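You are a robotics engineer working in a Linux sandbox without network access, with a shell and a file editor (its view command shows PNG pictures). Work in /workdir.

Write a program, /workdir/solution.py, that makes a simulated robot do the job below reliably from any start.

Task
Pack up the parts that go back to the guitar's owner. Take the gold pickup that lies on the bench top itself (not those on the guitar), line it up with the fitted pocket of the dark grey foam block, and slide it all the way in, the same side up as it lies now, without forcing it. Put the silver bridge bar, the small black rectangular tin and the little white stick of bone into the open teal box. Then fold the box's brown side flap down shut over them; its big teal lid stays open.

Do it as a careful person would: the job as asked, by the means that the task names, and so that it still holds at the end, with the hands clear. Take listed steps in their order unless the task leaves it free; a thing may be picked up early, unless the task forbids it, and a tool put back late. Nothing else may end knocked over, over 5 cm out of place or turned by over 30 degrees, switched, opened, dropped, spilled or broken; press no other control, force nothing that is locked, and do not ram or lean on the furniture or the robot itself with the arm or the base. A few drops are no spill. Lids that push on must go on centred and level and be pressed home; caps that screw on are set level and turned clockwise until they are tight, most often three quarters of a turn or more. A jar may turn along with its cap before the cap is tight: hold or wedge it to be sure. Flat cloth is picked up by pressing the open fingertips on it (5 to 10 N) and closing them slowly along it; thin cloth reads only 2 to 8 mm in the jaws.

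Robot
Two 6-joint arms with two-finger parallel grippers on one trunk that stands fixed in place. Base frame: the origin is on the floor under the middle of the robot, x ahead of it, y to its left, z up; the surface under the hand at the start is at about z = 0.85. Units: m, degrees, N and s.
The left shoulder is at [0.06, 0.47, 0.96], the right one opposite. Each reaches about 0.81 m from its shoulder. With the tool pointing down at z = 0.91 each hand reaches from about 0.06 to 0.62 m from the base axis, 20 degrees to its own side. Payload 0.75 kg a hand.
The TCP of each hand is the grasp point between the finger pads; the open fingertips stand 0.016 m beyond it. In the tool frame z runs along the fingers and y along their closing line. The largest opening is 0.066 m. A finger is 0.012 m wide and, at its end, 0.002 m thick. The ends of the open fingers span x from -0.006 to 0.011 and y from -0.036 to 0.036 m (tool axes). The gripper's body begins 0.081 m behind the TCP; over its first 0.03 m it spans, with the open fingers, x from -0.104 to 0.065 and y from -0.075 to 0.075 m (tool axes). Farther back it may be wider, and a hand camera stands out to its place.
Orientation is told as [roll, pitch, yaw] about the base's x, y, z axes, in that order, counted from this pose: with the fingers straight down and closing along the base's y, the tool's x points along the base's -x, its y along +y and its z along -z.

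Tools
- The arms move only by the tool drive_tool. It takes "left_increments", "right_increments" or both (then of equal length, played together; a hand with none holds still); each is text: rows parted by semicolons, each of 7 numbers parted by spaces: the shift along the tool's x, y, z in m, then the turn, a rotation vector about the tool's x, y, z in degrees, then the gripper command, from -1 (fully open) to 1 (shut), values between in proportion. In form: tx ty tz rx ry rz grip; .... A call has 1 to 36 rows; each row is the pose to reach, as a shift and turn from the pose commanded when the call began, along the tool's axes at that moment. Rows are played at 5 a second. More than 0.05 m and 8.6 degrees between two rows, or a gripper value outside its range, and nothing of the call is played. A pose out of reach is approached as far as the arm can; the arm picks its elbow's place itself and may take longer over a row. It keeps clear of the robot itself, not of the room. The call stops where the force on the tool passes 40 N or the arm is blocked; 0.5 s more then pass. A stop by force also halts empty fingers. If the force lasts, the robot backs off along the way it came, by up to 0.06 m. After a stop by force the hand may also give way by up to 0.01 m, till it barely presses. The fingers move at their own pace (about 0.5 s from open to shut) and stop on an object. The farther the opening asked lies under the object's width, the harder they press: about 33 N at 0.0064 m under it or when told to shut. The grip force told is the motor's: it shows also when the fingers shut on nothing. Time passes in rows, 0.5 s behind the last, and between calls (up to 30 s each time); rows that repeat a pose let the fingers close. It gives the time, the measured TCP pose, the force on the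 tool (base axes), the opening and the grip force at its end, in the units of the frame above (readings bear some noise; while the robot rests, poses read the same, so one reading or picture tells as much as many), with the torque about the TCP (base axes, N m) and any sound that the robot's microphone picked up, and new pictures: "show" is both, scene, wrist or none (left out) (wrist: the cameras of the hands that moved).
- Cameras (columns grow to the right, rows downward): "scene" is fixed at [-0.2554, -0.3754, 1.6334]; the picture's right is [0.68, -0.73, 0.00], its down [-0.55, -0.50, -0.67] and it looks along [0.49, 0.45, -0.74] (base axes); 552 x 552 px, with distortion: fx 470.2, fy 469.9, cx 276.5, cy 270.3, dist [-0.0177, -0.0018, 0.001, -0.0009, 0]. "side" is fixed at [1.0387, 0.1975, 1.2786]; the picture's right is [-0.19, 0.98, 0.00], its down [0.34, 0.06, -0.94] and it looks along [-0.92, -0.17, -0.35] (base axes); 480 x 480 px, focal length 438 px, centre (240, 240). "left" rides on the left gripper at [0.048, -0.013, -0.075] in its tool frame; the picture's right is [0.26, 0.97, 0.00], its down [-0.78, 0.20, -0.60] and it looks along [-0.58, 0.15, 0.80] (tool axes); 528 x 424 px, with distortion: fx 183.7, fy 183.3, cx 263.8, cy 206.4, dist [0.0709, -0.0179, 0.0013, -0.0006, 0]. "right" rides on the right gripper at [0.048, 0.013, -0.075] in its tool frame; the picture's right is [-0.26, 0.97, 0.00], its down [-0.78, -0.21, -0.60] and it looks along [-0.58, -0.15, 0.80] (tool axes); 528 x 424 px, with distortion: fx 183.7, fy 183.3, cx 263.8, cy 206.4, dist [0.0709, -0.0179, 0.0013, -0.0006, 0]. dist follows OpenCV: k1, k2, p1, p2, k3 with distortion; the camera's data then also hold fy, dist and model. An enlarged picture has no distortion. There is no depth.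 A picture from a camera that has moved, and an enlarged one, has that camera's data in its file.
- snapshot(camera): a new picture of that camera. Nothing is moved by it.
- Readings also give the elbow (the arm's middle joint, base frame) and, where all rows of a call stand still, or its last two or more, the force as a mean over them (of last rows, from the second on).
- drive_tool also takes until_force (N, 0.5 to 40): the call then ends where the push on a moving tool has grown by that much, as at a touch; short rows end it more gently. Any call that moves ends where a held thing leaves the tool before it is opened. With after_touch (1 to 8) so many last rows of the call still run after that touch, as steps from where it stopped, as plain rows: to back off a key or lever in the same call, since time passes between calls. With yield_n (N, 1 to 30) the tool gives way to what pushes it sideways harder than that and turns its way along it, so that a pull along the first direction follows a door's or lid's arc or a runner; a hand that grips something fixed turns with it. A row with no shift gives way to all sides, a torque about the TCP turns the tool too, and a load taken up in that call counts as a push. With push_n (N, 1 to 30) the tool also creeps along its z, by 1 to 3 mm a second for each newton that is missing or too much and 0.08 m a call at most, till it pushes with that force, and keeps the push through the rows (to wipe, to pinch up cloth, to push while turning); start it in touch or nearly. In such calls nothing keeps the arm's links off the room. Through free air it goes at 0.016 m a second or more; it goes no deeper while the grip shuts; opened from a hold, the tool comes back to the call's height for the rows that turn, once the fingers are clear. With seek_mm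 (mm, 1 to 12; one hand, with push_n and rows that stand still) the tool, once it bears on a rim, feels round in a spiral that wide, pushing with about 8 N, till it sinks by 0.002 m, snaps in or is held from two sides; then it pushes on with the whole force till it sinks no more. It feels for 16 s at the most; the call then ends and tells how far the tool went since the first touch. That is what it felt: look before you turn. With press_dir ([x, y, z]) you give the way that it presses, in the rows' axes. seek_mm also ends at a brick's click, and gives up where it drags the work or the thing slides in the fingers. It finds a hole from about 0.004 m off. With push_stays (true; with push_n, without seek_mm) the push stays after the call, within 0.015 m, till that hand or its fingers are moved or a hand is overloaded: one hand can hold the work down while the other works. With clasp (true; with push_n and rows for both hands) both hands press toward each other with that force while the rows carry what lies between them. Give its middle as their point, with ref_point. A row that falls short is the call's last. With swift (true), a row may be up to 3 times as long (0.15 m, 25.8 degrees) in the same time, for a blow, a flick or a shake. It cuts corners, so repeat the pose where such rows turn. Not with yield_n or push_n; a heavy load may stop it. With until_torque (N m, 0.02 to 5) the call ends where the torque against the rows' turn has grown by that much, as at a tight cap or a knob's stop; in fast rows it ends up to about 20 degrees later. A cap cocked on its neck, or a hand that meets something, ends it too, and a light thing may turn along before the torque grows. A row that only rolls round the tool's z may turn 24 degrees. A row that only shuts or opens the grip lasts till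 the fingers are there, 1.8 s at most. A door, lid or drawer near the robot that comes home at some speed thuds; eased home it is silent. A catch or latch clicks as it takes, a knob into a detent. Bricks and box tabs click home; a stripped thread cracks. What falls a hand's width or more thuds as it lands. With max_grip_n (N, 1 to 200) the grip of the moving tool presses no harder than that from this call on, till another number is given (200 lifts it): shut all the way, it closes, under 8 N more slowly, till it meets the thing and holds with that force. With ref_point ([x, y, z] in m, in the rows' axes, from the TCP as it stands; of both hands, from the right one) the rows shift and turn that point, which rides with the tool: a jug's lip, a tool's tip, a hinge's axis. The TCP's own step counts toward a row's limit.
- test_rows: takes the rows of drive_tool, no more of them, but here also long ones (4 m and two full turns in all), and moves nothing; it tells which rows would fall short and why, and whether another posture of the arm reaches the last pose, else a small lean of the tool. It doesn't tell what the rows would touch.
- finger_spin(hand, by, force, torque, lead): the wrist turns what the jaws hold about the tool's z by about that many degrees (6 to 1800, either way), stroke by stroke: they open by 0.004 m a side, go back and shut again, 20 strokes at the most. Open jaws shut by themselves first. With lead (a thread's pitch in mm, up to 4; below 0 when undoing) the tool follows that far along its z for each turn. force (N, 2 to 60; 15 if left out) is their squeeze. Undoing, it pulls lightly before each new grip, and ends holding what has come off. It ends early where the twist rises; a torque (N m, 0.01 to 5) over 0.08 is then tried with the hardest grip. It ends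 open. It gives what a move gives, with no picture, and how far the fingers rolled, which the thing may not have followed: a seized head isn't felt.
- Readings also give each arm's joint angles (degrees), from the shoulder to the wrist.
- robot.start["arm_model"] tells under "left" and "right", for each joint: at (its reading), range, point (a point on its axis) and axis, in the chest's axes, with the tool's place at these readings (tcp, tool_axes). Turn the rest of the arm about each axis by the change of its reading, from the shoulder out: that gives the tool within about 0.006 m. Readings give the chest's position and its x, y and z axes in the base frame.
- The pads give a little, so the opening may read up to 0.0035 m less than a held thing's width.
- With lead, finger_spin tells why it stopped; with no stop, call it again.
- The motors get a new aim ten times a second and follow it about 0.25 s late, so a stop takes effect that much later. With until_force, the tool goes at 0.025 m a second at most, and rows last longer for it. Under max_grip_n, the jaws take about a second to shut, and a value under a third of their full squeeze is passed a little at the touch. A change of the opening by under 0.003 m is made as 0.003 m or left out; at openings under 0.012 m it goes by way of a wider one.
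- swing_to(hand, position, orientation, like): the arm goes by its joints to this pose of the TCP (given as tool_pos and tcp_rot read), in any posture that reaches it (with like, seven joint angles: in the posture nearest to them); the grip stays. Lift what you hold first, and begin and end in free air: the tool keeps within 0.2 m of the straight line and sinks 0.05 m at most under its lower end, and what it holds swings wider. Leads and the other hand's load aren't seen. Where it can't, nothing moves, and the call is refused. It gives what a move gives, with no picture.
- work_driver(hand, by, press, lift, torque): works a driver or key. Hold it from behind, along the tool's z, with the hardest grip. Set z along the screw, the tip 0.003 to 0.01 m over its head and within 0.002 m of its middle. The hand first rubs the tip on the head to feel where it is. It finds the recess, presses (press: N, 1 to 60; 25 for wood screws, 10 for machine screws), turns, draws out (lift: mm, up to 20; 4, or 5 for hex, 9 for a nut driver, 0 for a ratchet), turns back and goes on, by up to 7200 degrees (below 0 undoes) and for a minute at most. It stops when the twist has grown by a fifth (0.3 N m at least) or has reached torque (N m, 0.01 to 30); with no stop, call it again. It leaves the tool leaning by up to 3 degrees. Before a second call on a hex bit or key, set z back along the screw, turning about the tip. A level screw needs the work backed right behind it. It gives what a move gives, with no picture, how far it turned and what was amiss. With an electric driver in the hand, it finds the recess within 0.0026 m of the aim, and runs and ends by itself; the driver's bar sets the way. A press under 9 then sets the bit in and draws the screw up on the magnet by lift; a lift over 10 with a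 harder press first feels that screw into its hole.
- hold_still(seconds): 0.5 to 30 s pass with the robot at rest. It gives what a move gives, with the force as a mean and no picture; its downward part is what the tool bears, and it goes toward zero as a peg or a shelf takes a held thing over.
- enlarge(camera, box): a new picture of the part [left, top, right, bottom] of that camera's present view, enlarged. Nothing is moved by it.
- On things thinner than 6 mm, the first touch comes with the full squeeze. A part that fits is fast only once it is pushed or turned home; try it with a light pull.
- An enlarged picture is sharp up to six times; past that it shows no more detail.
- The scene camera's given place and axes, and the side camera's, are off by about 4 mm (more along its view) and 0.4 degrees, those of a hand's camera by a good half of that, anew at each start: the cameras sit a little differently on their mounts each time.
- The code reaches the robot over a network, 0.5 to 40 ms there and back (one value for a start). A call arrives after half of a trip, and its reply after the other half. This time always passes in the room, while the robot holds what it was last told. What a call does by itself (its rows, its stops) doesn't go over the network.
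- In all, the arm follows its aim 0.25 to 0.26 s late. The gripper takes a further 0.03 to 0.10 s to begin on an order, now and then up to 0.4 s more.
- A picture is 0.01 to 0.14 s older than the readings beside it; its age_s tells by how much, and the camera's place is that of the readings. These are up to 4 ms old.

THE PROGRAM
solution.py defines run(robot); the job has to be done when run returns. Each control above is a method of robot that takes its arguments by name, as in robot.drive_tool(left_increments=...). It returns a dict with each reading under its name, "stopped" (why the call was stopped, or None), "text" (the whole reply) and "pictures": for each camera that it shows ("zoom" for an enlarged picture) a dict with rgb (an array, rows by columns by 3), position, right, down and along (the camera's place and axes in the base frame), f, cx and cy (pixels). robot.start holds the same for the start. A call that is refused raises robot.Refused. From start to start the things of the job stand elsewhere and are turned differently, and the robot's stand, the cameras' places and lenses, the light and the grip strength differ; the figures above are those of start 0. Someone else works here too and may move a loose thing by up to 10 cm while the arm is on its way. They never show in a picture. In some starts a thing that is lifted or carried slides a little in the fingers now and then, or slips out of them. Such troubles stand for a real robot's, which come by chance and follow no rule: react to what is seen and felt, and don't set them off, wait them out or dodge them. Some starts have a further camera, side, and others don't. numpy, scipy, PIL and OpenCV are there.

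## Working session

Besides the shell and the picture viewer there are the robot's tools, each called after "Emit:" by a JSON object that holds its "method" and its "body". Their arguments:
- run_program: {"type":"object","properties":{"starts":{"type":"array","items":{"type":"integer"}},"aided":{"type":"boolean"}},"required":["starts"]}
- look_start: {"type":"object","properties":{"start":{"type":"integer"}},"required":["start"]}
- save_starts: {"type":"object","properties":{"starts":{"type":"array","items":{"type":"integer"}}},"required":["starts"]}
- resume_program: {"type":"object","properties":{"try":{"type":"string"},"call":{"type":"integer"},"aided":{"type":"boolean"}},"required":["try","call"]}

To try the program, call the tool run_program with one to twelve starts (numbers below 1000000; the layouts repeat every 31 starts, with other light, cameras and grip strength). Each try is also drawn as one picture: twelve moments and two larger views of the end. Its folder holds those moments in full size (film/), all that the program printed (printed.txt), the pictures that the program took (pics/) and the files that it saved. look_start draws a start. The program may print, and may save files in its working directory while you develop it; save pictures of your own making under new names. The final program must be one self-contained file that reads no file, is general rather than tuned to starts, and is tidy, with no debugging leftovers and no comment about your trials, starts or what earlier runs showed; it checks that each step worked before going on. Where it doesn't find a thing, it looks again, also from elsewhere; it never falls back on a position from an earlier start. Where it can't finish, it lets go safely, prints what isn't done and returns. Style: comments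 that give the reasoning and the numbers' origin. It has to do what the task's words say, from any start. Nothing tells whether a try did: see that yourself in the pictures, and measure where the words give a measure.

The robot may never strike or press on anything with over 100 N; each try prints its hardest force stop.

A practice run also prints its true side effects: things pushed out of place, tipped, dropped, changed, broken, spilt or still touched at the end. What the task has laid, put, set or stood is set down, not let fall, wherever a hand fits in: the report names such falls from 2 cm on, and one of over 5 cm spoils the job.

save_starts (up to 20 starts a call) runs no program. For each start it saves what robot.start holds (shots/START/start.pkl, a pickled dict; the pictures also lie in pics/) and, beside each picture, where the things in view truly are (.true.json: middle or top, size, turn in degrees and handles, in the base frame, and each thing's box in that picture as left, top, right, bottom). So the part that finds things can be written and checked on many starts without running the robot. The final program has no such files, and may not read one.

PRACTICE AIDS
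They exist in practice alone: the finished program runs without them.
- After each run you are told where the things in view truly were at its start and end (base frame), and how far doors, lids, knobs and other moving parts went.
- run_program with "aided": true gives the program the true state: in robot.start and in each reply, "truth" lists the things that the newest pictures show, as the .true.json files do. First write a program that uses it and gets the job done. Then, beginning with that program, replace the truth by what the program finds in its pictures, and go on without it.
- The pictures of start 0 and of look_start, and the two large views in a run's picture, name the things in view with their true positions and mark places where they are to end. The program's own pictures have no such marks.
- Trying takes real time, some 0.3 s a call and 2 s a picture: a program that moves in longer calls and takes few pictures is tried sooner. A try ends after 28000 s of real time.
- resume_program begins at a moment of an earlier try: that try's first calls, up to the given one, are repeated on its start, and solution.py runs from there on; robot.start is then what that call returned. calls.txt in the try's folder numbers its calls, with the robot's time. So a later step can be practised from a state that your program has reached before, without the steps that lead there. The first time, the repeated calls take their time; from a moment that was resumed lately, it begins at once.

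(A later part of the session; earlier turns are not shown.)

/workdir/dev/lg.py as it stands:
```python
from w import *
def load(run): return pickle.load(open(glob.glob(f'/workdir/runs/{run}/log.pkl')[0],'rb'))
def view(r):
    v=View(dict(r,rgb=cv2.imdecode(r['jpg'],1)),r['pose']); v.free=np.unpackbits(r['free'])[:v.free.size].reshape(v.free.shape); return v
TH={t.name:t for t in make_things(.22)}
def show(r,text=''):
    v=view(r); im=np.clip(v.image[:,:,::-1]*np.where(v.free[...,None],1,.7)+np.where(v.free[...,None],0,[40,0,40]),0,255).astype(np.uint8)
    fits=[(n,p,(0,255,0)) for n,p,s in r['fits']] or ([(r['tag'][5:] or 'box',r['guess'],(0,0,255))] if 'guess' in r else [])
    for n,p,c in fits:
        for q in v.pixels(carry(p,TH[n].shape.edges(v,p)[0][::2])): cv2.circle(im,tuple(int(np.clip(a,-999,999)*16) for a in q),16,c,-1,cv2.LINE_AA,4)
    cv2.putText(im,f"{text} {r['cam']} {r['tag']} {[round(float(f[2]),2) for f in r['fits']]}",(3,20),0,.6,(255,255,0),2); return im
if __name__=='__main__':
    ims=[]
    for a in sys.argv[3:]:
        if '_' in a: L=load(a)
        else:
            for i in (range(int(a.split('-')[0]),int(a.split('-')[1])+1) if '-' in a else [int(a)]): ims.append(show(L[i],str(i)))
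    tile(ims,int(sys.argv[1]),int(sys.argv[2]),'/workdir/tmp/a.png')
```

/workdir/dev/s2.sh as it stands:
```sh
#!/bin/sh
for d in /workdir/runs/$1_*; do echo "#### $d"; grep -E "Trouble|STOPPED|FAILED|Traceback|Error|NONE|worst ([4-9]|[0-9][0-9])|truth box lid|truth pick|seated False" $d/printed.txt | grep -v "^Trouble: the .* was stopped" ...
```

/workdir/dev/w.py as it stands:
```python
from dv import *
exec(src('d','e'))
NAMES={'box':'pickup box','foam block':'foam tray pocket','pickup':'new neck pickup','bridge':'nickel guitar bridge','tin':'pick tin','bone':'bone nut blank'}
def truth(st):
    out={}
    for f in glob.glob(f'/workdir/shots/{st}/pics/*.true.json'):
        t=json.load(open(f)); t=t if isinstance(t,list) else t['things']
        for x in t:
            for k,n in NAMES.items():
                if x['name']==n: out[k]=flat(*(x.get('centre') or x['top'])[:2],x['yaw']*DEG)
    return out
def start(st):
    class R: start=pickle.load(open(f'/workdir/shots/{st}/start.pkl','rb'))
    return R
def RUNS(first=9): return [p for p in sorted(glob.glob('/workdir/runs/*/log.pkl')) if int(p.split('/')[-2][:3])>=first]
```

Emit:
{"method": "run_program", "body": {"starts": [70,75,100,101,102,103,104,105,106,107], "aided": true}}

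```text
start 70: the program ran to its end; ended at 322 s after 188 calls; force stops 0; side effects: none; picture: runs/022_start70/film.png
truly, at the start (base frame, m): new neck pickup middle [0.287, 0.367, 0.865], turned 84.0 degrees; foam tray pocket top [0.326, 0.236, 0.854], turned -9.0 degrees; nickel guitar bridge middle [0.423, -0.272, 0.857], turned -86.0 degrees; pickup box top [0.371, -0.01, 0.853], turned -121.0 degrees; pick tin middle [0.498, -0.36, 0.854], turned -86.0 degrees; bone nut blank middle [0.467, -0.193, 0.854], turned 35.0 degrees; box flap middle [0.412, 0.061, 0.932], turned to 126.0 degrees (shut 0.0, open 170.0); box lid middle [0.459, -0.063, 0.974], turned to 118.2 degrees (shut 0.0, open 175.0); pickup box middle [0.371, -0.01, 0.878], turned -121.0 degrees; foam tray middle [0.326, 0.24, 0.862], turned -9.0 degrees; guitar pick middle [0.546, -0.25, 0.851], turned -80.0 degrees; gold control knob middle [0.552, -0.065, 0.857], turned -90.0 degrees; pick tin lid middle [0.497, -0.36, 0.86], turned to -0.0 degrees (shut 0.0, open 120.0); guitar pick middle [0.546, -0.321, 0.851], turned 40.0 degrees; gold control knob middle [0.548, 0.172, 0.857], turned -90.0 degrees; gold control knob middle [0.57, 0.21, 0.857], turned -90.0 degrees
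truly, at the end (base frame, m): new neck pickup middle [0.324, 0.234, 0.869], turned -9.0 degrees; foam tray pocket top [0.324, 0.234, 0.854], turned -9.0 degrees; nickel guitar bridge middle [0.382, 0.016, 0.86], turned 149.0 degrees; pick tin middle [0.382, -0.032, 0.857], turned -120.0 degrees; bone nut blank middle [0.348, -0.012, 0.857], turned 59.0 degrees; box flap middle [0.388, 0.019, 0.907], turned to -0.0 degrees (shut 0.0, open 170.0); foam tray middle [0.323, 0.238, 0.862], turned -9.0 degrees; felt oil dauber middle [0.56, 0.43, 0.877], turned -55.0 degrees; felt polishing block middle [0.575, 0.515, 0.864], turned -114.0 degrees; soldering block middle [0.57, -0.485, 0.859], turned -90.0 degrees; oil pad tin middle [0.58, 0.61, 0.856], turned -90.0 degrees; guitar pick middle [0.546, -0.321, 0.851], turned 40.0 degrees
truly, parts that move: box flap turns from 0 (shut) to 170 (open) degrees: 126 at the start, -0 to 126 on the way, -0 at the end; box lid turns from 0 (shut) to 175 (open) degrees: 118.2 at the start, 118.2 to 118.4 on the way, 118.4 at the end; pick tin lid turns from 0 (shut) to 120 (open) degrees: -0 at the start, -0 to -0 on the way, -0 at the end; neck tone pot shaft turns from 0 (shut) to 300 (open) degrees: 95 at the start, 95 to 95 on the way, 95 at the end; meter key slides from 0 (shut) to 2 (open) mm: -0 at the start, -0 to -0 on the way, -0 at the end

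start 75: the program ran to its end; ended at 309 s after 182 calls; force stops 0; side effects: none; picture: runs/022_start75/film.png
truly, at the start (base frame, m): new neck pickup middle [0.43, 0.276, 0.865], turned -119.0 degrees; foam tray pocket top [0.423, 0.048, 0.854], turned 112.0 degrees; nickel guitar bridge middle [0.447, -0.222, 0.857], turned 132.0 degrees; pickup box top [0.326, -0.129, 0.853], turned -172.0 degrees; pick tin middle [0.468, -0.414, 0.854], turned -2.0 degrees; bone nut blank middle [0.449, -0.325, 0.854], turned -39.0 degrees; box flap middle [0.408, -0.117, 0.932], turned to 126.0 degrees (shut 0.0, open 170.0); box lid middle [0.341, -0.231, 0.974], turned to 118.2 degrees (shut 0.0, open 175.0); gold guitar bridge middle [0.555, 0.695, 0.857], turned -76.0 degrees; pickup box middle [0.326, -0.129, 0.878], turned -172.0 degrees; oil pad tin middle [0.58, 0.56, 0.856], turned -90.0 degrees; mixing cup middle [0.56, 0.79, 0.867], turned -90.0 degrees; felt polishing block middle [0.575, 0.465, 0.864], turned -114.0 degrees; felt oil dauber middle [0.56, 0.38, 0.877], turned -55.0 degrees; water bottle middle [0.62, 0.88, 0.949], turned -90.0 degrees; meter key middle [0.692, 0.458, 0.875], slid to -0.0 (shut 0.0, open 0.002)
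truly, at the end (base frame, m): new neck pickup middle [0.425, 0.053, 0.869], turned -68.0 degrees; foam tray pocket top [0.425, 0.053, 0.854], turned 111.0 degrees; nickel guitar bridge middle [0.321, -0.093, 0.86], turned 10.0 degrees; pickup box top [0.323, -0.13, 0.853], turned -172.0 degrees; pick tin middle [0.346, -0.131, 0.857], turned 99.0 degrees; bone nut blank middle [0.296, -0.131, 0.857], turned 8.0 degrees; box flap middle [0.357, -0.124, 0.907], turned to -0.0 degrees (shut 0.0, open 170.0); box lid middle [0.338, -0.231, 0.974], turned to 118.3 degrees (shut 0.0, open 175.0); soldering block middle [0.57, -0.535, 0.859], turned -90.0 degrees; felt oil dauber middle [0.56, 0.38, 0.877], turned -55.0 degrees; guitar pick middle [0.546, -0.371, 0.851], turned 40.0 degrees; felt polishing block middle [0.575, 0.465, 0.864], turned -114.0 degrees; oil pad tin middle [0.58, 0.56, 0.856], turned -90.0 degrees; guitar pick middle [0.546, -0.3, 0.851], turned -80.0 degrees
truly, parts that move: box flap turns from 0 (shut) to 170 (open) degrees: 126 at the start, -0 to 126 on the way, -0 at the end; box lid turns from 0 (shut) to 175 (open) degrees: 118.2 at the start, 118.2 to 118.3 on the way, 118.3 at the end; meter key slides from 0 (shut) to 2 (open) mm: -0 at the start, -0 to -0 on the way, -0 at the end; pick tin lid turns from 0 (shut) to 120 (open) degrees: -0 at the start, -0 to 0.7 on the way, 0.4 at the end; vibrato arm turns from 0 (shut) to 130 (open) degrees: 0 at the start, 0 to 0 on the way, 0 at the end

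start 100: the program ran to its end; ended at 288 s after 169 calls; force stops 0; side effects: none; picture: runs/022_start100/film.png
truly, at the start (base frame, m): new neck pickup middle [0.405, 0.253, 0.865], turned 32.0 degrees; foam tray pocket top [0.41, 0.122, 0.854], turned 156.0 degrees; nickel guitar bridge middle [0.423, -0.329, 0.857], turned 44.0 degrees; pickup box top [0.413, -0.082, 0.853], turned 64.0 degrees; pick tin middle [0.44, -0.212, 0.854], turned -13.0 degrees; bone nut blank middle [0.506, -0.445, 0.854], turned 15.0 degrees; box flap middle [0.377, -0.157, 0.932], turned to 126.0 degrees (shut 0.0, open 170.0); box lid middle [0.321, -0.037, 0.974], turned to 118.2 degrees (shut 0.0, open 175.0); foam tray middle [0.41, 0.118, 0.862], turned 156.0 degrees; pickup box middle [0.413, -0.082, 0.878], turned 64.0 degrees; gold control knob middle [0.548, 0.122, 0.857], turned -90.0 degrees; pick tin lid middle [0.44, -0.213, 0.86], turned to -0.0 degrees (shut 0.0, open 120.0); gold control knob middle [0.57, 0.16, 0.857], turned -90.0 degrees; gold control knob middle [0.552, -0.115, 0.857], turned -90.0 degrees; gold control knob middle [0.585, 0.23, 0.857], turned -90.0 degrees; guitar pick middle [0.546, -0.3, 0.851], turned -80.0 degrees
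truly, at the end (base frame, m): new neck pickup middle [0.407, 0.125, 0.869], turned 157.0 degrees; foam tray pocket top [0.408, 0.125, 0.854], turned 157.0 degrees; nickel guitar bridge middle [0.431, -0.058, 0.86], turned -25.0 degrees; pickup box top [0.415, -0.078, 0.853], turned 65.0 degrees; pick tin middle [0.433, -0.101, 0.857], turned -148.0 degrees; bone nut blank middle [0.391, -0.08, 0.857], turned 66.0 degrees; box flap middle [0.401, -0.11, 0.907], turned to -0.0 degrees (shut 0.0, open 170.0); felt oil dauber middle [0.56, 0.38, 0.877], turned -55.0 degrees; felt polishing block middle [0.575, 0.465, 0.864], turned -114.0 degrees; soldering block middle [0.57, -0.535, 0.859], turned -90.0 degrees; guitar pick middle [0.546, -0.371, 0.851], turned 40.0 degrees; oil pad tin middle [0.58, 0.56, 0.856], turned -90.0 degrees; guitar pick middle [0.546, -0.3, 0.851], turned -80.0 degrees
truly, parts that move: box flap turns from 0 (shut) to 170 (open) degrees: 126 at the start, -0 to 126 on the way, -0 at the end; box lid turns from 0 (shut) to 175 (open) degrees: 118.2 at the start, 118.2 to 118.5 on the way, 118.5 at the end; pick tin lid turns from 0 (shut) to 120 (open) degrees: -0 at the start, -0 to -0 on the way, -0 at the end; neck tone pot shaft turns from 0 (shut) to 300 (open) degrees: 95 at the start, 95 to 95 on the way, 95 at the end; vibrato arm turns from 0 (shut) to 130 (open) degrees: 0 at the start, 0 to 0 on the way, 0 at the end

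start 101: the program ran to its end; ended at 306 s after 184 calls; force stops 0; side effects: none; picture: runs/022_start101/film.png
truly, at the start (base frame, m): new neck pickup middle [0.287, 0.367, 0.865], turned 84.0 degrees; foam tray pocket top [0.326, 0.236, 0.854], turned -9.0 degrees; nickel guitar bridge middle [0.423, -0.272, 0.857], turned -86.0 degrees; pick tin middle [0.498, -0.36, 0.854], turned -86.0 degrees; bone nut blank middle [0.467, -0.193, 0.854], turned 35.0 degrees; box flap middle [0.412, 0.061, 0.932], turned to 126.0 degrees (shut 0.0, open 170.0); box lid middle [0.459, -0.063, 0.974], turned to 118.2 degrees (shut 0.0, open 175.0); foam tray middle [0.326, 0.24, 0.862], turned -9.0 degrees; pickup box middle [0.371, -0.01, 0.878], turned -121.0 degrees; gold control knob middle [0.548, 0.172, 0.857], turned -90.0 degrees; gold control knob middle [0.552, -0.065, 0.857], turned -90.0 degrees; gold control knob middle [0.57, 0.21, 0.857], turned -90.0 degrees; guitar pick middle [0.546, -0.25, 0.851], turned -80.0 degrees; pick tin lid middle [0.497, -0.36, 0.86], turned to -0.0 degrees (shut 0.0, open 120.0); gold control knob middle [0.585, 0.28, 0.857], turned -90.0 degrees; guitar pick middle [0.546, -0.321, 0.851], turned 40.0 degrees
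truly, at the end (base frame, m): new neck pickup middle [0.325, 0.235, 0.869], turned -9.0 degrees; foam tray pocket top [0.324, 0.234, 0.854], turned -9.0 degrees; nickel guitar bridge middle [0.383, 0.016, 0.86], turned 151.0 degrees; pick tin middle [0.385, -0.031, 0.857], turned -120.0 degrees; bone nut blank middle [0.348, -0.011, 0.857], turned 59.0 degrees; box flap middle [0.388, 0.019, 0.907], turned to -0.0 degrees (shut 0.0, open 170.0); foam tray middle [0.324, 0.238, 0.862], turned -9.0 degrees; felt oil dauber middle [0.56, 0.43, 0.877], turned -55.0 degrees; felt polishing block middle [0.575, 0.515, 0.864], turned -114.0 degrees; soldering block middle [0.57, -0.485, 0.859], turned -90.0 degrees; oil pad tin middle [0.58, 0.61, 0.856], turned -90.0 degrees; guitar pick middle [0.546, -0.321, 0.851], turned 40.0 degrees
truly, parts that move: box flap turns from 0 (shut) to 170 (open) degrees: 126 at the start, -0 to 126 on the way, -0 at the end; box lid turns from 0 (shut) to 175 (open) degrees: 118.2 at the start, 118.2 to 118.4 on the way, 118.4 at the end; pick tin lid turns from 0 (shut) to 120 (open) degrees: -0 at the start, -0 to -0 on the way, -0 at the end; neck tone pot shaft turns from 0 (shut) to 300 (open) degrees: 95 at the start, 95 to 95 on the way, 95 at the end

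start 102: the program ran to its end; ended at 321 s after 177 calls; force stops 0; side effects: none; picture: runs/022_start102/film.png
truly, at the start (base frame, m): new neck pickup middle [0.332, 0.492, 0.865], turned 155.0 degrees; foam tray pocket top [0.351, 0.154, 0.854], turned -115.0 degrees; nickel guitar bridge middle [0.32, -0.202, 0.857], turned -166.0 degrees; pickup box top [0.282, -0.062, 0.853], turned -160.0 degrees; pick tin middle [0.434, -0.188, 0.854], turned -166.0 degrees; bone nut blank middle [0.411, -0.253, 0.854], turned -121.0 degrees; box flap middle [0.359, -0.033, 0.932], turned to 126.0 degrees (shut 0.0, open 170.0); box lid middle [0.316, -0.158, 0.974], turned to 118.2 degrees (shut 0.0, open 175.0); pickup box middle [0.282, -0.062, 0.878], turned -160.0 degrees; foam tray middle [0.355, 0.153, 0.862], turned -115.0 degrees; pick tin lid middle [0.434, -0.187, 0.86], turned to -0.0 degrees (shut 0.0, open 120.0); gold control knob middle [0.502, -0.015, 0.857], turned -90.0 degrees; guitar pick middle [0.496, -0.2, 0.851], turned -80.0 degrees; gold control knob middle [0.498, 0.222, 0.857], turned -90.0 degrees; guitar pick middle [0.496, -0.271, 0.851], turned 40.0 degrees; gold control knob middle [0.52, 0.26, 0.857], turned -90.0 degrees
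truly, at the end (base frame, m): new neck pickup middle [0.351, 0.153, 0.869], turned 64.0 degrees; foam tray pocket top [0.35, 0.153, 0.854], turned -116.0 degrees; nickel guitar bridge middle [0.319, -0.036, 0.86], turned 111.0 degrees; pickup box top [0.282, -0.061, 0.853], turned -160.0 degrees; pick tin middle [0.288, -0.088, 0.857], turned 20.0 degrees; bone nut blank middle [0.265, -0.045, 0.857], turned -160.0 degrees; box flap middle [0.314, -0.048, 0.907], turned to -0.0 degrees (shut 0.0, open 170.0); felt oil dauber middle [0.51, 0.48, 0.877], turned -55.0 degrees; box lid middle [0.317, -0.157, 0.974], turned to 118.4 degrees (shut 0.0, open 175.0); soldering block middle [0.52, -0.435, 0.859], turned -90.0 degrees; felt polishing block middle [0.525, 0.565, 0.864], turned -114.0 degrees; brass wool tip cleaner middle [0.55, -0.62, 0.863], turned -90.0 degrees; guitar pick middle [0.496, -0.271, 0.851], turned 40.0 degrees; oil pad tin middle [0.53, 0.66, 0.856], turned -90.0 degrees; gold control knob middle [0.535, 0.33, 0.857], turned -90.0 degrees; foam tray middle [0.354, 0.153, 0.862], turned -116.0 degrees
truly, parts that move: box flap turns from 0 (shut) to 170 (open) degrees: 126 at the start, -0 to 126.1 on the way, -0 at the end; box lid turns from 0 (shut) to 175 (open) degrees: 118.2 at the start, 118.2 to 118.4 on the way, 118.4 at the end; pick tin lid turns from 0 (shut) to 120 (open) degrees: -0 at the start, -0 to -0 on the way, -0 at the end; neck tone pot shaft turns from 0 (shut) to 300 (open) degrees: 95 at the start, 95 to 95 on the way, 95 at the end; bridge tone pot shaft turns from 0 (shut) to 300 (open) degrees: 205 at the start, 205 to 205 on the way, 205 at the end; meter key slides from 0 (shut) to 2 (open) mm: -0 at the start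, -0 to -0 on the way, -0 at the end; vibrato arm turns from 0 (shut) to 130 (open) degrees: 0 at the start, 0 to 0 on the way, 0 at the end

start 103: the program ran to its end; ended at 403 s after 244 calls; force stops 0; side effects: none; picture: runs/022_start103/film.png
truly, at the start (base frame, m): new neck pickup middle [0.374, 0.277, 0.865], turned 127.0 degrees; foam tray pocket top [0.319, 0.113, 0.854], turned -80.0 degrees; nickel guitar bridge middle [0.293, -0.261, 0.857], turned -87.0 degrees; pickup box top [0.371, -0.062, 0.853], turned 109.0 degrees; pick tin middle [0.366, -0.301, 0.854], turned 26.0 degrees; bone nut blank middle [0.465, -0.331, 0.854], turned 100.0 degrees; box flap middle [0.398, -0.14, 0.932], turned to 126.0 degrees (shut 0.0, open 170.0); box lid middle [0.274, -0.095, 0.974], turned to 118.2 degrees (shut 0.0, open 175.0); foam tray middle [0.322, 0.115, 0.862], turned -80.0 degrees; pick tin lid middle [0.366, -0.302, 0.86], turned to -0.0 degrees (shut 0.0, open 120.0); pickup box middle [0.371, -0.062, 0.878], turned 109.0 degrees; guitar pick middle [0.496, -0.25, 0.851], turned -80.0 degrees; guitar pick middle [0.496, -0.321, 0.851], turned 40.0 degrees; gold control knob middle [0.502, -0.065, 0.857], turned -90.0 degrees; gold control knob middle [0.498, 0.172, 0.857], turned -90.0 degrees; alcohol pad dish middle [0.615, -0.29, 0.858], turned -90.0 degrees
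truly, at the end (base frame, m): new neck pickup middle [0.32, 0.115, 0.877], turned 102.0 degrees; foam tray pocket top [0.317, 0.114, 0.854], turned -79.0 degrees; nickel guitar bridge middle [0.399, -0.056, 0.86], turned 111.0 degrees; pick tin middle [0.367, -0.085, 0.857], turned 20.0 degrees; bone nut blank middle [0.355, -0.047, 0.857], turned 19.0 degrees; box flap middle [0.383, -0.092, 0.907], turned to -0.0 degrees (shut 0.0, open 170.0); felt oil dauber middle [0.51, 0.43, 0.877], turned -55.0 degrees; soldering block middle [0.52, -0.485, 0.859], turned -90.0 degrees; felt polishing block middle [0.525, 0.515, 0.864], turned -114.0 degrees; guitar pick middle [0.496, -0.321, 0.851], turned 40.0 degrees; oil pad tin middle [0.53, 0.61, 0.856], turned -90.0 degrees; box lid middle [0.275, -0.094, 0.974], turned to 118.3 degrees (shut 0.0, open 175.0); brass wool tip cleaner middle [0.55, -0.67, 0.863], turned -90.0 degrees; guitar pick middle [0.496, -0.25, 0.851], turned -80.0 degrees; gold guitar bridge middle [0.505, 0.745, 0.857], turned -76.0 degrees; guitar pick middle [0.592, -0.379, 0.853], turned 110.0 degrees
truly, parts that move: box flap turns from 0 (shut) to 170 (open) degrees: 126 at the start, -0 to 126 on the way, -0 at the end; box lid turns from 0 (shut) to 175 (open) degrees: 118.2 at the start, 118.2 to 118.3 on the way, 118.3 at the end; pick tin lid turns from 0 (shut) to 120 (open) degrees: -0 at the start, -0 to -0 on the way, -0 at the end; neck tone pot shaft turns from 0 (shut) to 300 (open) degrees: 95 at the start, 95 to 95 on the way, 95 at the end; vibrato arm turns from 0 (shut) to 130 (open) degrees: 0 at the start, 0 to 0 on the way, 0 at the end

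start 104: the program ran to its end; ended at 306 s after 179 calls; force stops 0; side effects: none; picture: runs/022_start104/film.png
truly, at the start (base frame, m): new neck pickup middle [0.418, 0.422, 0.865], turned 16.0 degrees; foam tray pocket top [0.325, 0.161, 0.854], turned 63.0 degrees; nickel guitar bridge middle [0.373, -0.357, 0.857], turned -100.0 degrees; pickup box top [0.404, -0.103, 0.853], turned 132.0 degrees; pick tin middle [0.463, -0.273, 0.854], turned -50.0 degrees; bone nut blank middle [0.47, -0.363, 0.854], turned 111.0 degrees; box flap middle [0.459, -0.164, 0.932], turned to 126.0 degrees (shut 0.0, open 170.0); box lid middle [0.327, -0.171, 0.974], turned to 118.2 degrees (shut 0.0, open 175.0); pick tin lid middle [0.462, -0.273, 0.86], turned to -0.0 degrees (shut 0.0, open 120.0); foam tray middle [0.321, 0.162, 0.862], turned 63.0 degrees; guitar pick middle [0.546, -0.321, 0.851], turned 40.0 degrees; guitar pick middle [0.546, -0.25, 0.851], turned -80.0 degrees; pickup box middle [0.404, -0.103, 0.878], turned 132.0 degrees; soldering block middle [0.57, -0.485, 0.859], turned -90.0 degrees; guitar pick middle [0.642, -0.38, 0.853], turned 110.0 degrees; alcohol pad dish middle [0.665, -0.29, 0.858], turned -90.0 degrees
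truly, at the end (base frame, m): new neck pickup middle [0.323, 0.161, 0.869], turned -117.0 degrees; foam tray pocket top [0.323, 0.161, 0.854], turned 63.0 degrees; nickel guitar bridge middle [0.423, -0.081, 0.86], turned 132.0 degrees; pick tin middle [0.406, -0.126, 0.857], turned 42.0 degrees; bone nut blank middle [0.382, -0.096, 0.857], turned -138.0 degrees; box flap middle [0.427, -0.128, 0.907], turned to -0.0 degrees (shut 0.0, open 170.0); box lid middle [0.327, -0.171, 0.974], turned to 118.4 degrees (shut 0.0, open 175.0); felt oil dauber middle [0.56, 0.43, 0.877], turned -55.0 degrees; soldering block middle [0.57, -0.485, 0.859], turned -90.0 degrees; felt polishing block middle [0.575, 0.515, 0.864], turned -114.0 degrees; foam tray middle [0.319, 0.162, 0.862], turned 63.0 degrees; guitar pick middle [0.546, -0.321, 0.851], turned 40.0 degrees; oil pad tin middle [0.58, 0.61, 0.856], turned -90.0 degrees
truly, parts that move: box flap turns from 0 (shut) to 170 (open) degrees: 126 at the start, -0 to 126 on the way, -0 at the end; box lid turns from 0 (shut) to 175 (open) degrees: 118.2 at the start, 118.2 to 118.4 on the way, 118.4 at the end; pick tin lid turns from 0 (shut) to 120 (open) degrees: -0 at the start, -0 to -0 on the way, -0 at the end; neck tone pot shaft turns from 0 (shut) to 300 (open) degrees: 95 at the start, 95 to 95 on the way, 95 at the end; bridge tone pot shaft turns from 0 (shut) to 300 (open) degrees: 205 at the start, 205 to 205 on the way, 205 at the end; meter key slides from 0 (shut) to 2 (open) mm: -0 at the start, -0 to -0 on the way, -0 at the end; vibrato arm turns from 0 (shut) to 130 (open) degrees: 0 at the start, 0 to 0 on the way, 0 at the end; vibrato rocker turns from -2 (shut) to 12 (open) degrees: -0 at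 the start, -0 to -0 on the way, -0 at the end

start 105: the program ran to its end; ended at 391 s after 214 calls; force stops 2, the hardest at 40 N; side effects: none; picture: runs/022_start105/film.png
truly, at the start (base frame, m): new neck pickup middle [0.266, 0.209, 0.865], turned 17.0 degrees; foam tray pocket top [0.362, 0.076, 0.854], turned 25.0 degrees; nickel guitar bridge middle [0.273, -0.31, 0.857], turned -113.0 degrees; pickup box top [0.374, -0.117, 0.853], turned -166.0 degrees; pick tin middle [0.403, -0.288, 0.854], turned -137.0 degrees; bone nut blank middle [0.451, -0.456, 0.854], turned 148.0 degrees; box flap middle [0.454, -0.097, 0.932], turned to 126.0 degrees (shut 0.0, open 170.0); foam tray middle [0.36, 0.079, 0.862], turned 25.0 degrees; box lid middle [0.398, -0.217, 0.974], turned to 118.2 degrees (shut 0.0, open 175.0); pickup box middle [0.374, -0.117, 0.878], turned -166.0 degrees; gold control knob middle [0.498, 0.122, 0.857], turned -90.0 degrees; pick tin lid middle [0.403, -0.288, 0.86], turned to -0.0 degrees (shut 0.0, open 120.0); gold control knob middle [0.502, -0.115, 0.857], turned -90.0 degrees; gold control knob middle [0.52, 0.16, 0.857], turned -90.0 degrees; guitar pick middle [0.496, -0.371, 0.851], turned 40.0 degrees; guitar pick middle [0.496, -0.3, 0.851], turned -80.0 degrees
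truly, at the end (base frame, m): new neck pickup middle [0.363, 0.08, 0.869], turned 25.0 degrees; foam tray pocket top [0.363, 0.079, 0.854], turned 25.0 degrees; nickel guitar bridge middle [0.403, -0.107, 0.86], turned 107.0 degrees; pickup box top [0.374, -0.117, 0.853], turned -167.0 degrees; pick tin middle [0.369, -0.138, 0.857], turned -168.0 degrees; bone nut blank middle [0.359, -0.101, 0.857], turned -169.0 degrees; box flap middle [0.407, -0.108, 0.907], turned to -0.0 degrees (shut 0.0, open 170.0); box lid middle [0.397, -0.217, 0.974], turned to 118.5 degrees (shut 0.0, open 175.0); felt oil dauber middle [0.51, 0.38, 0.877], turned -55.0 degrees; soldering block middle [0.52, -0.535, 0.859], turned -90.0 degrees; guitar pick middle [0.496, -0.371, 0.851], turned 40.0 degrees; guitar pick middle [0.496, -0.3, 0.851], turned -80.0 degrees; gold guitar bridge middle [0.505, 0.695, 0.857], turned -76.0 degrees; guitar pick middle [0.592, -0.43, 0.853], turned 110.0 degrees; pick tin lid middle [0.369, -0.138, 0.866], turned to 13.9 degrees (shut 0.0, open 120.0)
truly, parts that move: box flap turns from 0 (shut) to 170 (open) degrees: 126 at the start, -0 to 126 on the way, -0 at the end; box lid turns from 0 (shut) to 175 (open) degrees: 118.2 at the start, 118.2 to 118.5 on the way, 118.5 at the end; pick tin lid turns from 0 (shut) to 120 (open) degrees: -0 at the start, -0 to 14 on the way, 13.9 at the end; neck tone pot shaft turns from 0 (shut) to 300 (open) degrees: 95 at the start, 95 to 95 on the way, 95 at the end; vibrato arm turns from 0 (shut) to 130 (open) degrees: 0 at the start, 0 to 0 on the way, 0 at the end; bridge tone pot shaft turns from 0 (shut) to 300 (open) degrees: 205 at the start, 205 to 205 on the way, 205 at the end

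start 106: the program ran to its end; ended at 322 s after 196 calls; force stops 0; side effects: none; picture: runs/022_start106/film.png
truly, at the start (base frame, m): new neck pickup middle [0.43, 0.276, 0.865], turned -119.0 degrees; foam tray pocket top [0.423, 0.048, 0.854], turned 112.0 degrees; nickel guitar bridge middle [0.447, -0.222, 0.857], turned 133.0 degrees; pickup box top [0.326, -0.129, 0.853], turned -172.0 degrees; pick tin middle [0.468, -0.414, 0.854], turned -2.0 degrees; bone nut blank middle [0.449, -0.324, 0.854], turned -39.0 degrees; box flap middle [0.408, -0.117, 0.932], turned to 126.0 degrees (shut 0.0, open 170.0); box lid middle [0.341, -0.231, 0.974], turned to 118.2 degrees (shut 0.0, open 175.0); pickup box middle [0.326, -0.129, 0.878], turned -172.0 degrees; foam tray middle [0.42, 0.046, 0.862], turned 112.0 degrees; pick tin lid middle [0.468, -0.415, 0.86], turned to -0.0 degrees (shut 0.0, open 120.0); guitar pick middle [0.546, -0.3, 0.851], turned -80.0 degrees; guitar pick middle [0.546, -0.371, 0.851], turned 40.0 degrees; gold control knob middle [0.552, -0.115, 0.857], turned -90.0 degrees; gold control knob middle [0.548, 0.122, 0.857], turned -90.0 degrees; gold control knob middle [0.57, 0.16, 0.857], turned -90.0 degrees
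truly, at the end (base frame, m): new neck pickup middle [0.423, 0.052, 0.869], turned -69.0 degrees; foam tray pocket top [0.423, 0.051, 0.854], turned 112.0 degrees; nickel guitar bridge middle [0.364, -0.126, 0.86], turned -81.0 degrees; pickup box top [0.326, -0.129, 0.853], turned -171.0 degrees; pick tin middle [0.32, -0.15, 0.857], turned -171.0 degrees; bone nut blank middle [0.31, -0.111, 0.857], turned 9.0 degrees; box flap middle [0.359, -0.123, 0.907], turned to -0.0 degrees (shut 0.0, open 170.0); box lid middle [0.341, -0.231, 0.974], turned to 118.4 degrees (shut 0.0, open 175.0); felt oil dauber middle [0.56, 0.38, 0.877], turned -55.0 degrees; soldering block middle [0.57, -0.535, 0.859], turned -90.0 degrees; felt polishing block middle [0.575, 0.465, 0.864], turned -114.0 degrees; guitar pick middle [0.546, -0.371, 0.851], turned 40.0 degrees; oil pad tin middle [0.58, 0.56, 0.856], turned -90.0 degrees; pick tin lid middle [0.319, -0.149, 0.863], turned to -0.0 degrees (shut 0.0, open 120.0); gold guitar bridge middle [0.555, 0.695, 0.857], turned -76.0 degrees; guitar pick middle [0.546, -0.3, 0.851], turned -80.0 degrees
truly, parts that move: box flap turns from 0 (shut) to 170 (open) degrees: 126 at the start, -0 to 126 on the way, -0 at the end; box lid turns from 0 (shut) to 175 (open) degrees: 118.2 at the start, 118.2 to 118.4 on the way, 118.4 at the end; pick tin lid turns from 0 (shut) to 120 (open) degrees: -0 at the start, -0 to -0 on the way, -0 at the end; neck tone pot shaft turns from 0 (shut) to 300 (open) degrees: 95 at the start, 95 to 95 on the way, 95 at the end; meter key slides from 0 (shut) to 2 (open) mm: -0 at the start, -0 to -0 on the way, -0 at the end; vibrato arm turns from 0 (shut) to 130 (open) degrees: 0 at the start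, 0 to 0 on the way, 0 at the end

start 107: the program ran to its end; ended at 296 s after 177 calls; force stops 0; side effects: none; picture: runs/022_start107/film.png
truly, at the start (base frame, m): new neck pickup middle [0.458, 0.344, 0.865], turned -103.0 degrees; foam tray pocket top [0.44, 0.121, 0.854], turned 30.0 degrees; nickel guitar bridge middle [0.369, -0.258, 0.857], turned 25.0 degrees; pickup box top [0.348, -0.051, 0.853], turned 10.0 degrees; pick tin middle [0.481, -0.165, 0.854], turned -2.0 degrees; bone nut blank middle [0.433, -0.349, 0.854], turned 162.0 degrees; box flap middle [0.267, -0.067, 0.932], turned to 126.0 degrees (shut 0.0, open 170.0); box lid middle [0.329, 0.05, 0.974], turned to 118.2 degrees (shut 0.0, open 175.0); pickup box middle [0.348, -0.051, 0.878], turned 10.0 degrees; pick tin lid middle [0.481, -0.166, 0.86], turned to -0.0 degrees (shut 0.0, open 120.0); foam tray middle [0.437, 0.123, 0.862], turned 30.0 degrees; guitar pick middle [0.546, -0.321, 0.851], turned 40.0 degrees; guitar pick middle [0.546, -0.25, 0.851], turned -80.0 degrees; gold control knob middle [0.552, -0.065, 0.857], turned -90.0 degrees; guitar pick middle [0.642, -0.38, 0.853], turned 110.0 degrees; soldering block middle [0.57, -0.485, 0.859], turned -90.0 degrees
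truly, at the end (base frame, m): new neck pickup middle [0.442, 0.124, 0.869], turned 30.0 degrees; foam tray pocket top [0.442, 0.124, 0.854], turned 31.0 degrees; nickel guitar bridge middle [0.376, -0.05, 0.86], turned -80.0 degrees; pickup box top [0.349, -0.05, 0.853], turned 11.0 degrees; pick tin middle [0.338, -0.071, 0.857], turned 10.0 degrees; bone nut blank middle [0.33, -0.025, 0.857], turned -168.0 degrees; box flap middle [0.315, -0.057, 0.907], turned to -0.0 degrees (shut 0.0, open 170.0); felt oil dauber middle [0.56, 0.43, 0.877], turned -55.0 degrees; soldering block middle [0.57, -0.485, 0.859], turned -90.0 degrees; felt polishing block middle [0.575, 0.515, 0.864], turned -114.0 degrees; guitar pick middle [0.546, -0.321, 0.851], turned 40.0 degrees; oil pad tin middle [0.58, 0.61, 0.856], turned -90.0 degrees
truly, parts that move: box flap turns from 0 (shut) to 170 (open) degrees: 126 at the start, -0 to 126 on the way, -0 at the end; box lid turns from 0 (shut) to 175 (open) degrees: 118.2 at the start, 118.2 to 118.3 on the way, 118.3 at the end; pick tin lid turns from 0 (shut) to 120 (open) degrees: -0 at the start, -0 to -0 on the way, -0 at the end; neck tone pot shaft turns from 0 (shut) to 300 (open) degrees: 95 at the start, 95 to 95 on the way, 95 at the end; vibrato arm turns from 0 (shut) to 130 (open) degrees: 0 at the start, 0 to 0 on the way, 0 at the end
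```

```bash
cd /workdir && dev/s2.sh 022 120 8; grep -v '^ *$' runs/022_start103/printed.txt | cut -c1-170 | awk '/== seat_pickup/{p++} p>=1' | head -36;  grep -v '^ *$' runs/022_start105/printed.txt | cut -c1-170 | awk '/== pack/{p++} p>=1' | head -70
```

```text
#### /workdir/runs/022_start100
  [39] t148 r spot bone NONE
  [40] t148 r spot bone NONE
#### /workdir/runs/022_start101
Trouble: the flap cannot be made out.
#### /workdir/runs/022_start102
#### /workdir/runs/022_start103
  [27] seated False 0.64 h 11.7 ([0.854, 0.9], 36)
Trouble: the pickup has not slid all the way in.
  [29] seated False 0.63 h 13.0 ([0.854, 0.9], 36)
Trouble: the left hand has no room to drag the pickup out.
  [34] seated False 0.16 h 8.9 ([0.854, 0.9], 36)
  [35] t116 l spot pickup NONE
Trouble: the left hand has no room to drag the pickup out.
  [40] seated False 0.31 h 14.5 ([0.854, 0.9], 36)
#### /workdir/runs/022_start104
Trouble: the box is not where it was.
Trouble: the box is not where it was.
#### /workdir/runs/022_start105
  calib [-0.1  0.9 -1.   3.4  1.5  2.5 -0.7 -0.4] worst 4.2
  calib [-0.1 -0.1  0.2  3.6  1.4  2.8  0.3 -1.2] worst 7.7
   truth pick tin lid 13.2
Trouble: the box is not where it was.
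   STOPPED stopped in row 5 (right hand): the force on the tool passed its limit at 40 N (the readings are from after th
   STOPPED stopped in row 3 (right hand): the force on the tool passed its limit at 40 N (the readings are from after th
#### /workdir/runs/022_start106
  calib [-0.3 -0.9  0.5  5.8 -1.1  1.3  0.7  0.4] worst 4.0
   STOPPED stopped in row 6 (right hand): the held thing left the tool; the commanded pose is now the measured one
#### /workdir/runs/022_start107
#### /workdir/runs/022_start70
  [43] t159 r spot bridge NONE
Trouble: the bridge is not where it was.
  [44] t163 r spot bridge NONE
  [55] t240 r spot bone NONE
#### /workdir/runs/022_start75
== seat_pickup [] t 61.6 cpu 21
  [17] t62 l spot pickup 0.94 d[0.5 0.2 1.2] err [ 1.8 -4.1  1.2] yaw -0.9
  [18] t65 l spot pickup 0.97 d[-0.6  0.4  0. ] err [ 1.2 -3.6  1.3] yaw -1.0
  [19] t68 l spot pickup 0.95 d[-0.2 -0.6 -0.3] err [ 1.1 -4.2  0.9] yaw -1.0
  touch miss [ 0.8  0.2 -0.1] F [3.5, -1.2, 6.9]
  grip 36.5
  [20] load 0.94 hold [ 0.6 -0.  -6. ] [  -0.1    0.4 -180. ] in foam [-151.4   83.4   35.8] [   0.    -0.2 -153.9] ([0.885, 0.915], 0)
   truth moved pickup [ -55. -166.] yaw -26 [0.896, 0.939] 11
  [21] t76 l spot foam block 0.91 d[0.2 0.4 1.5] err [-0.5 -3.1  1.5] yaw -0.5
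  [22] load 0.73 hold [ 0.6 -0.2 -5.3] [   0.3    0.8 -180. ] in foam [ 2.2  1.  52.4] [ -10.     5.5 -179.7] ([0.896, 0.939], 11)
  [23] t82 l spot foam block 0.91 d[-0.1  0.1  0.2] err [-0.7 -3.   1.7] yaw -0.5
  [24] load 0.70 hold [ 0.7  0.1 -5.6] [ -0.7   1.1 179.8] in foam [ 1.9  1.4 35.8] [-11.    5.7 179.6] ([0.88, 0.922], 11)
  contact move miss [-0.   2.7 -2.1] F [-10.2, 12.7, -1.1]
  touch miss [ 1.1  1.1 -0.9] F [-6.4, 6.0, 4.2]
  [25] load 0.75 hold [ 1.   0.2 -5.9] [  -0.5    1.6 -179.8] in foam [-0.8 -3.1 18.2] [   0.1    0.5 -179.4] ([0.869, 0.899], 1)
   truth moved pickup [5. 1.] yaw 1 [0.854, 0.9] 36
  [26] t98 l spot foam block 0.76 d[-1.3  1.2  0.6] err [ 0.1 -2.8  2.2] yaw -0.5
  [27] seated False 0.64 h 11.7 ([0.854, 0.9], 36)
Trouble: the pickup has not slid all the way in.
  [28] t100 l spot foam block 0.76 d[ 0.  -0.2 -0.3] err [ 0.1 -3.1  2. ] yaw -0.6
  [29] seated False 0.63 h 13.0 ([0.854, 0.9], 36)
  [30] t100 l spot pickup 0.67 d[ 0.9 -0.9  9.2] err [-3.5 -3.9 13.2] yaw -1.1
Trouble: the left hand has no room to drag the pickup out.
  [31] sweep left foam block err [-1.7 -3.5  0. ] yaw -0.5
  [32] sweep scene foam block err [-10.9   2.    0. ] yaw 0.3
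  [33] t116 l spot foam block 0.98 d[ 9.1 -5.6  0.2] err [-1.8 -3.6  0.2] yaw -0.6
  [34] seated False 0.16 h 8.9 ([0.854, 0.9], 36)
  [35] t116 l spot pickup NONE
  [36] t121 l spot pickup 0.68 d[-0.2 -0.   6.1] err [-3.8 -4.  19.3] yaw -1.1
Trouble: the left hand has no room to drag the pickup out.
  [37] sweep left foam block err [-0.9 -4.1  0. ] yaw -0.6
  [38] sweep scene foam block err [-10.9   2.    0. ] yaw 0.3
  [39] t136 l spot foam block 0.88 d[ 9.8 -5.1  1.8] err [-1.1 -3.1  1.8] yaw -0.5
  [40] seated False 0.31 h 14.5 ([0.854, 0.9], 36)
  [41] t136 l spot pickup 0.66 d[6.3 1.7 2.8] err [ 2.5 -2.3 22.1] yaw -0.9
Trouble: the left hand has no room to drag the pickup out.
== pack ['bridge'] t 171.1 cpu 33
  [43] t176 r spot bridge 0.97 d[ 0.1 -0.1  0.9] err [ 5.4 -5.   0.9] yaw -1.1
  [44] t183 r spot bridge 0.96 d[0.5 0.8 1.1] err [ 5.9 -4.2  1.1] yaw -0.8
  [45] t185 r spot bridge 0.92 d[-0.1 -0.3  1.6] err [ 5.8 -4.5  1.6] yaw -0.9
  touch miss [-1.2 -0.7 -0.9] F [2.3, 0.8, 8.7]
  grip 11.2
   truth moved bridge [124. 206.] yaw 217 [0.91, 0.931] 16
  [46] t204 r spot box 0.72 d[ 3.4 -4.8  1.6] err [  8.9 -10.9   1.6] yaw 1.8
  touch miss [-2.1 -1.  -2.5] F [-12.5, -14.9, 4.1]
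   truth moved bridge [ 6. -3.] yaw 3 [0.853, 0.867] 0
  [47] t216 r spot bridge 0.96 d[-0.3  0.9  3.1] err [ 8.  -7.   6.1] yaw -0.7
== pack ['tin'] t 216.4 cpu 37
  [48] t226 r spot tin 0.94 d[-0.6 -0.6  1.8] err [ 4.6 -4.8  1.8] yaw -0.6
  [49] t234 r spot tin 1.00 d[1.3 0.1 2.1] err [ 6.  -4.8  2.1] yaw -0.7
  [50] t236 r spot tin 1.00 d[-0.2 -0.6  2.3] err [ 5.7 -5.4  2.3] yaw -0.9
  touch miss [-0.5 -0.6 -1.7] F [-1.4, 1.3, 12.2]
  grip 30.6
   truth moved tin [-33. 147.] yaw -28 [0.92, 0.944] 17
   truth pick tin lid 13.2
  [51] t265 r spot box 0.90 d[1.  3.  0.4] err [10.  -7.9  2. ] yaw -1.1
  touch miss [-0.   0.2 -0.6] F [1.7, 3.6, 6.5]
  [52] t275 r spot tin 0.89 d[ 0.1  4.2 -0.4] err [ 8.2 -4.5  2.6] yaw -0.6
== pack ['bone'] t 274.7 cpu 44
  [53] t289 r spot bone 0.96 d[-0.5  0.2  0.7] err [ 3.4 -4.5  0.7] yaw -0.8
  [54] t292 r spot bone 0.98 d[ 0.5  0.  -0.1] err [ 3.9 -4.4 -0.1] yaw -0.7
  [55] t294 r spot bone 0.91 d[-0.2 -0.2  1.9] err [ 3.7 -4.6  1.9] yaw -0.7
  touch miss [ 0.  -0.4 -0.6] F [3.6, -0.8, 9.4]
  grip 4.1
   truth moved bone [-89. 354.] yaw -314 [0.924, 0.938] 8
  [56] t318 r spot box 0.59 d[  1.3 -12.4  -1.8] err [ 11.3 -20.3   0.3] yaw -1.8
Trouble: the box is not where it was.
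  grip 4.1
   truth moved bone [-3.  2.] yaw -2 [0.922, 0.936] 11
  [57] t326 r spot box 0.61 d[ 0.8 -2.5 -0.1] err [ 12.  -22.7   0.2] yaw -1.8
  touch miss [ 0.2  0.1 -0.8] F [1.2, 1.0, 8.8]
  [58] t336 r spot bone 1.00 d[0.3 0.1 0.8] err [ 8.1 -6.2  3.8] yaw -1.0
== pack ['bridge'] t 335.8 cpu 58
  [59] t338 r spot bridge 0.98 d[-0.1  0.5  2.5] err [ 7.9 -6.5  5.5] yaw -0.6
== pack ['tin'] t 338.1 cpu 58
  [60] t338 r spot tin 0.99 d[-0.4 -0.   0.2] err [ 6.8 -4.5  3.2] yaw -1.0
== pack ['bone'] t 338.1 cpu 58
  [61] t338 r spot bone 1.00 d[0.3 1.  0. ] err [ 8.3 -5.2  3. ] yaw -1.0
== fold_flap [] t 338.1 cpu 58
  [62] flap 119.3 126.0 box err [ 9.4 -6.8  0. ] yaw -1.5
  grip 0.0
  [63] t346 r spot box 0.80 d[-2.7  2.5 -0. ] err [ 6.7 -4.3 -0. ] yaw -1.4
   STOPPED stopped in row 5 (right hand): the force on the tool passed its limit at 40 N (the readings are from after the stop); the commanded pose is now the measured on
Trouble: the right arm was stopped (stopped in row 5 (right hand): the force on the tool passed its limit at 40 N (the readings are from after the stop); the commanded po
   truth box flap 124.8
  [64] flap None 124.8 box err [ 7.7 -3.3 -0. ] yaw -0.4
  [65] flap 127.2 124.8 box err [ 8.4 -4.7  0. ] yaw -0.8
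  grip 0.0
  [66] t359 r spot box 0.99 d[0.6 1.7 2.9] err [ 9.1 -3.   2.9] yaw -0.6
   STOPPED stopped in row 3 (right hand): the force on the tool passed its limit at 40 N (the readings are from after the stop); the commanded pose is now the measured on
Trouble: the right arm was stopped (stopped in row 3 (right hand): the force on the tool passed its limit at 40 N (the readings are from after the stop); the commanded po
  [67] flap 121.4 124.8 box err [ 8.6 -5.6  0. ] yaw -0.4
  grip 0.0
  [68] t370 r spot box 0.79 d[-2.   2.5  2.1] err [ 6.6 -3.2  2.1] yaw -0.9
  contact move miss [-0.3 -1.2 -9.9] F [6.0, 5.0, 16.5]
   truth box flap -0.0
  [69] flap -2.3 -0.0 box err [ 7.8 -6.   0. ] yaw -0.5
== park [] t 384.9 cpu 63
UNDONE [] {'pu': ([0.854, 0.884], 0), 'box flap': -0.0, 'box lid': 118.5, 'pick tin lid': 13.9} t 391.0
```

```bash
cd /workdir && rm -f tmp/a.png; python3 dev/lg.py 4 420 022_start105 46 50 51 52 56 57 60 63; cp tmp/a.png tmp/b.png; python3 dev/lg.py 4 420 022_start103 23 25 26 27; awk '$2>84 && $2<100' runs/022_start103/calls.txt; awk '$2>235 && $2<267' runs/022_start105/calls.txt
```

```text
52 85.2 s drive_tool
53 86.3 s drive_tool
54 87.4 s drive_tool
55 88.5 s drive_tool
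56 90.9 s drive_tool
57 92.2 s drive_tool
58 93.5 s drive_tool
59 93.5 s enlarge
60 94.7 s drive_tool
61 96.7 s drive_tool
62 98.4 s drive_tool
63 98.4 s enlarge
64 98.6 s enlarge
65 99.8 s drive_tool
66 99.8 s enlarge
67 99.9 s enlarge
127 236.2 s drive_tool
128 236.2 s enlarge
129 237.6 s drive_tool
130 238.7 s drive_tool
131 239.9 s drive_tool
132 241.0 s drive_tool
133 242.1 s drive_tool
134 243.7 s drive_tool
135 244.8 s drive_tool
136 245.9 s drive_tool
137 247.7 s drive_tool
138 255.4 s drive_tool
139 260.1 s drive_tool
140 264.9 s drive_tool
141 264.9 s enlarge
```

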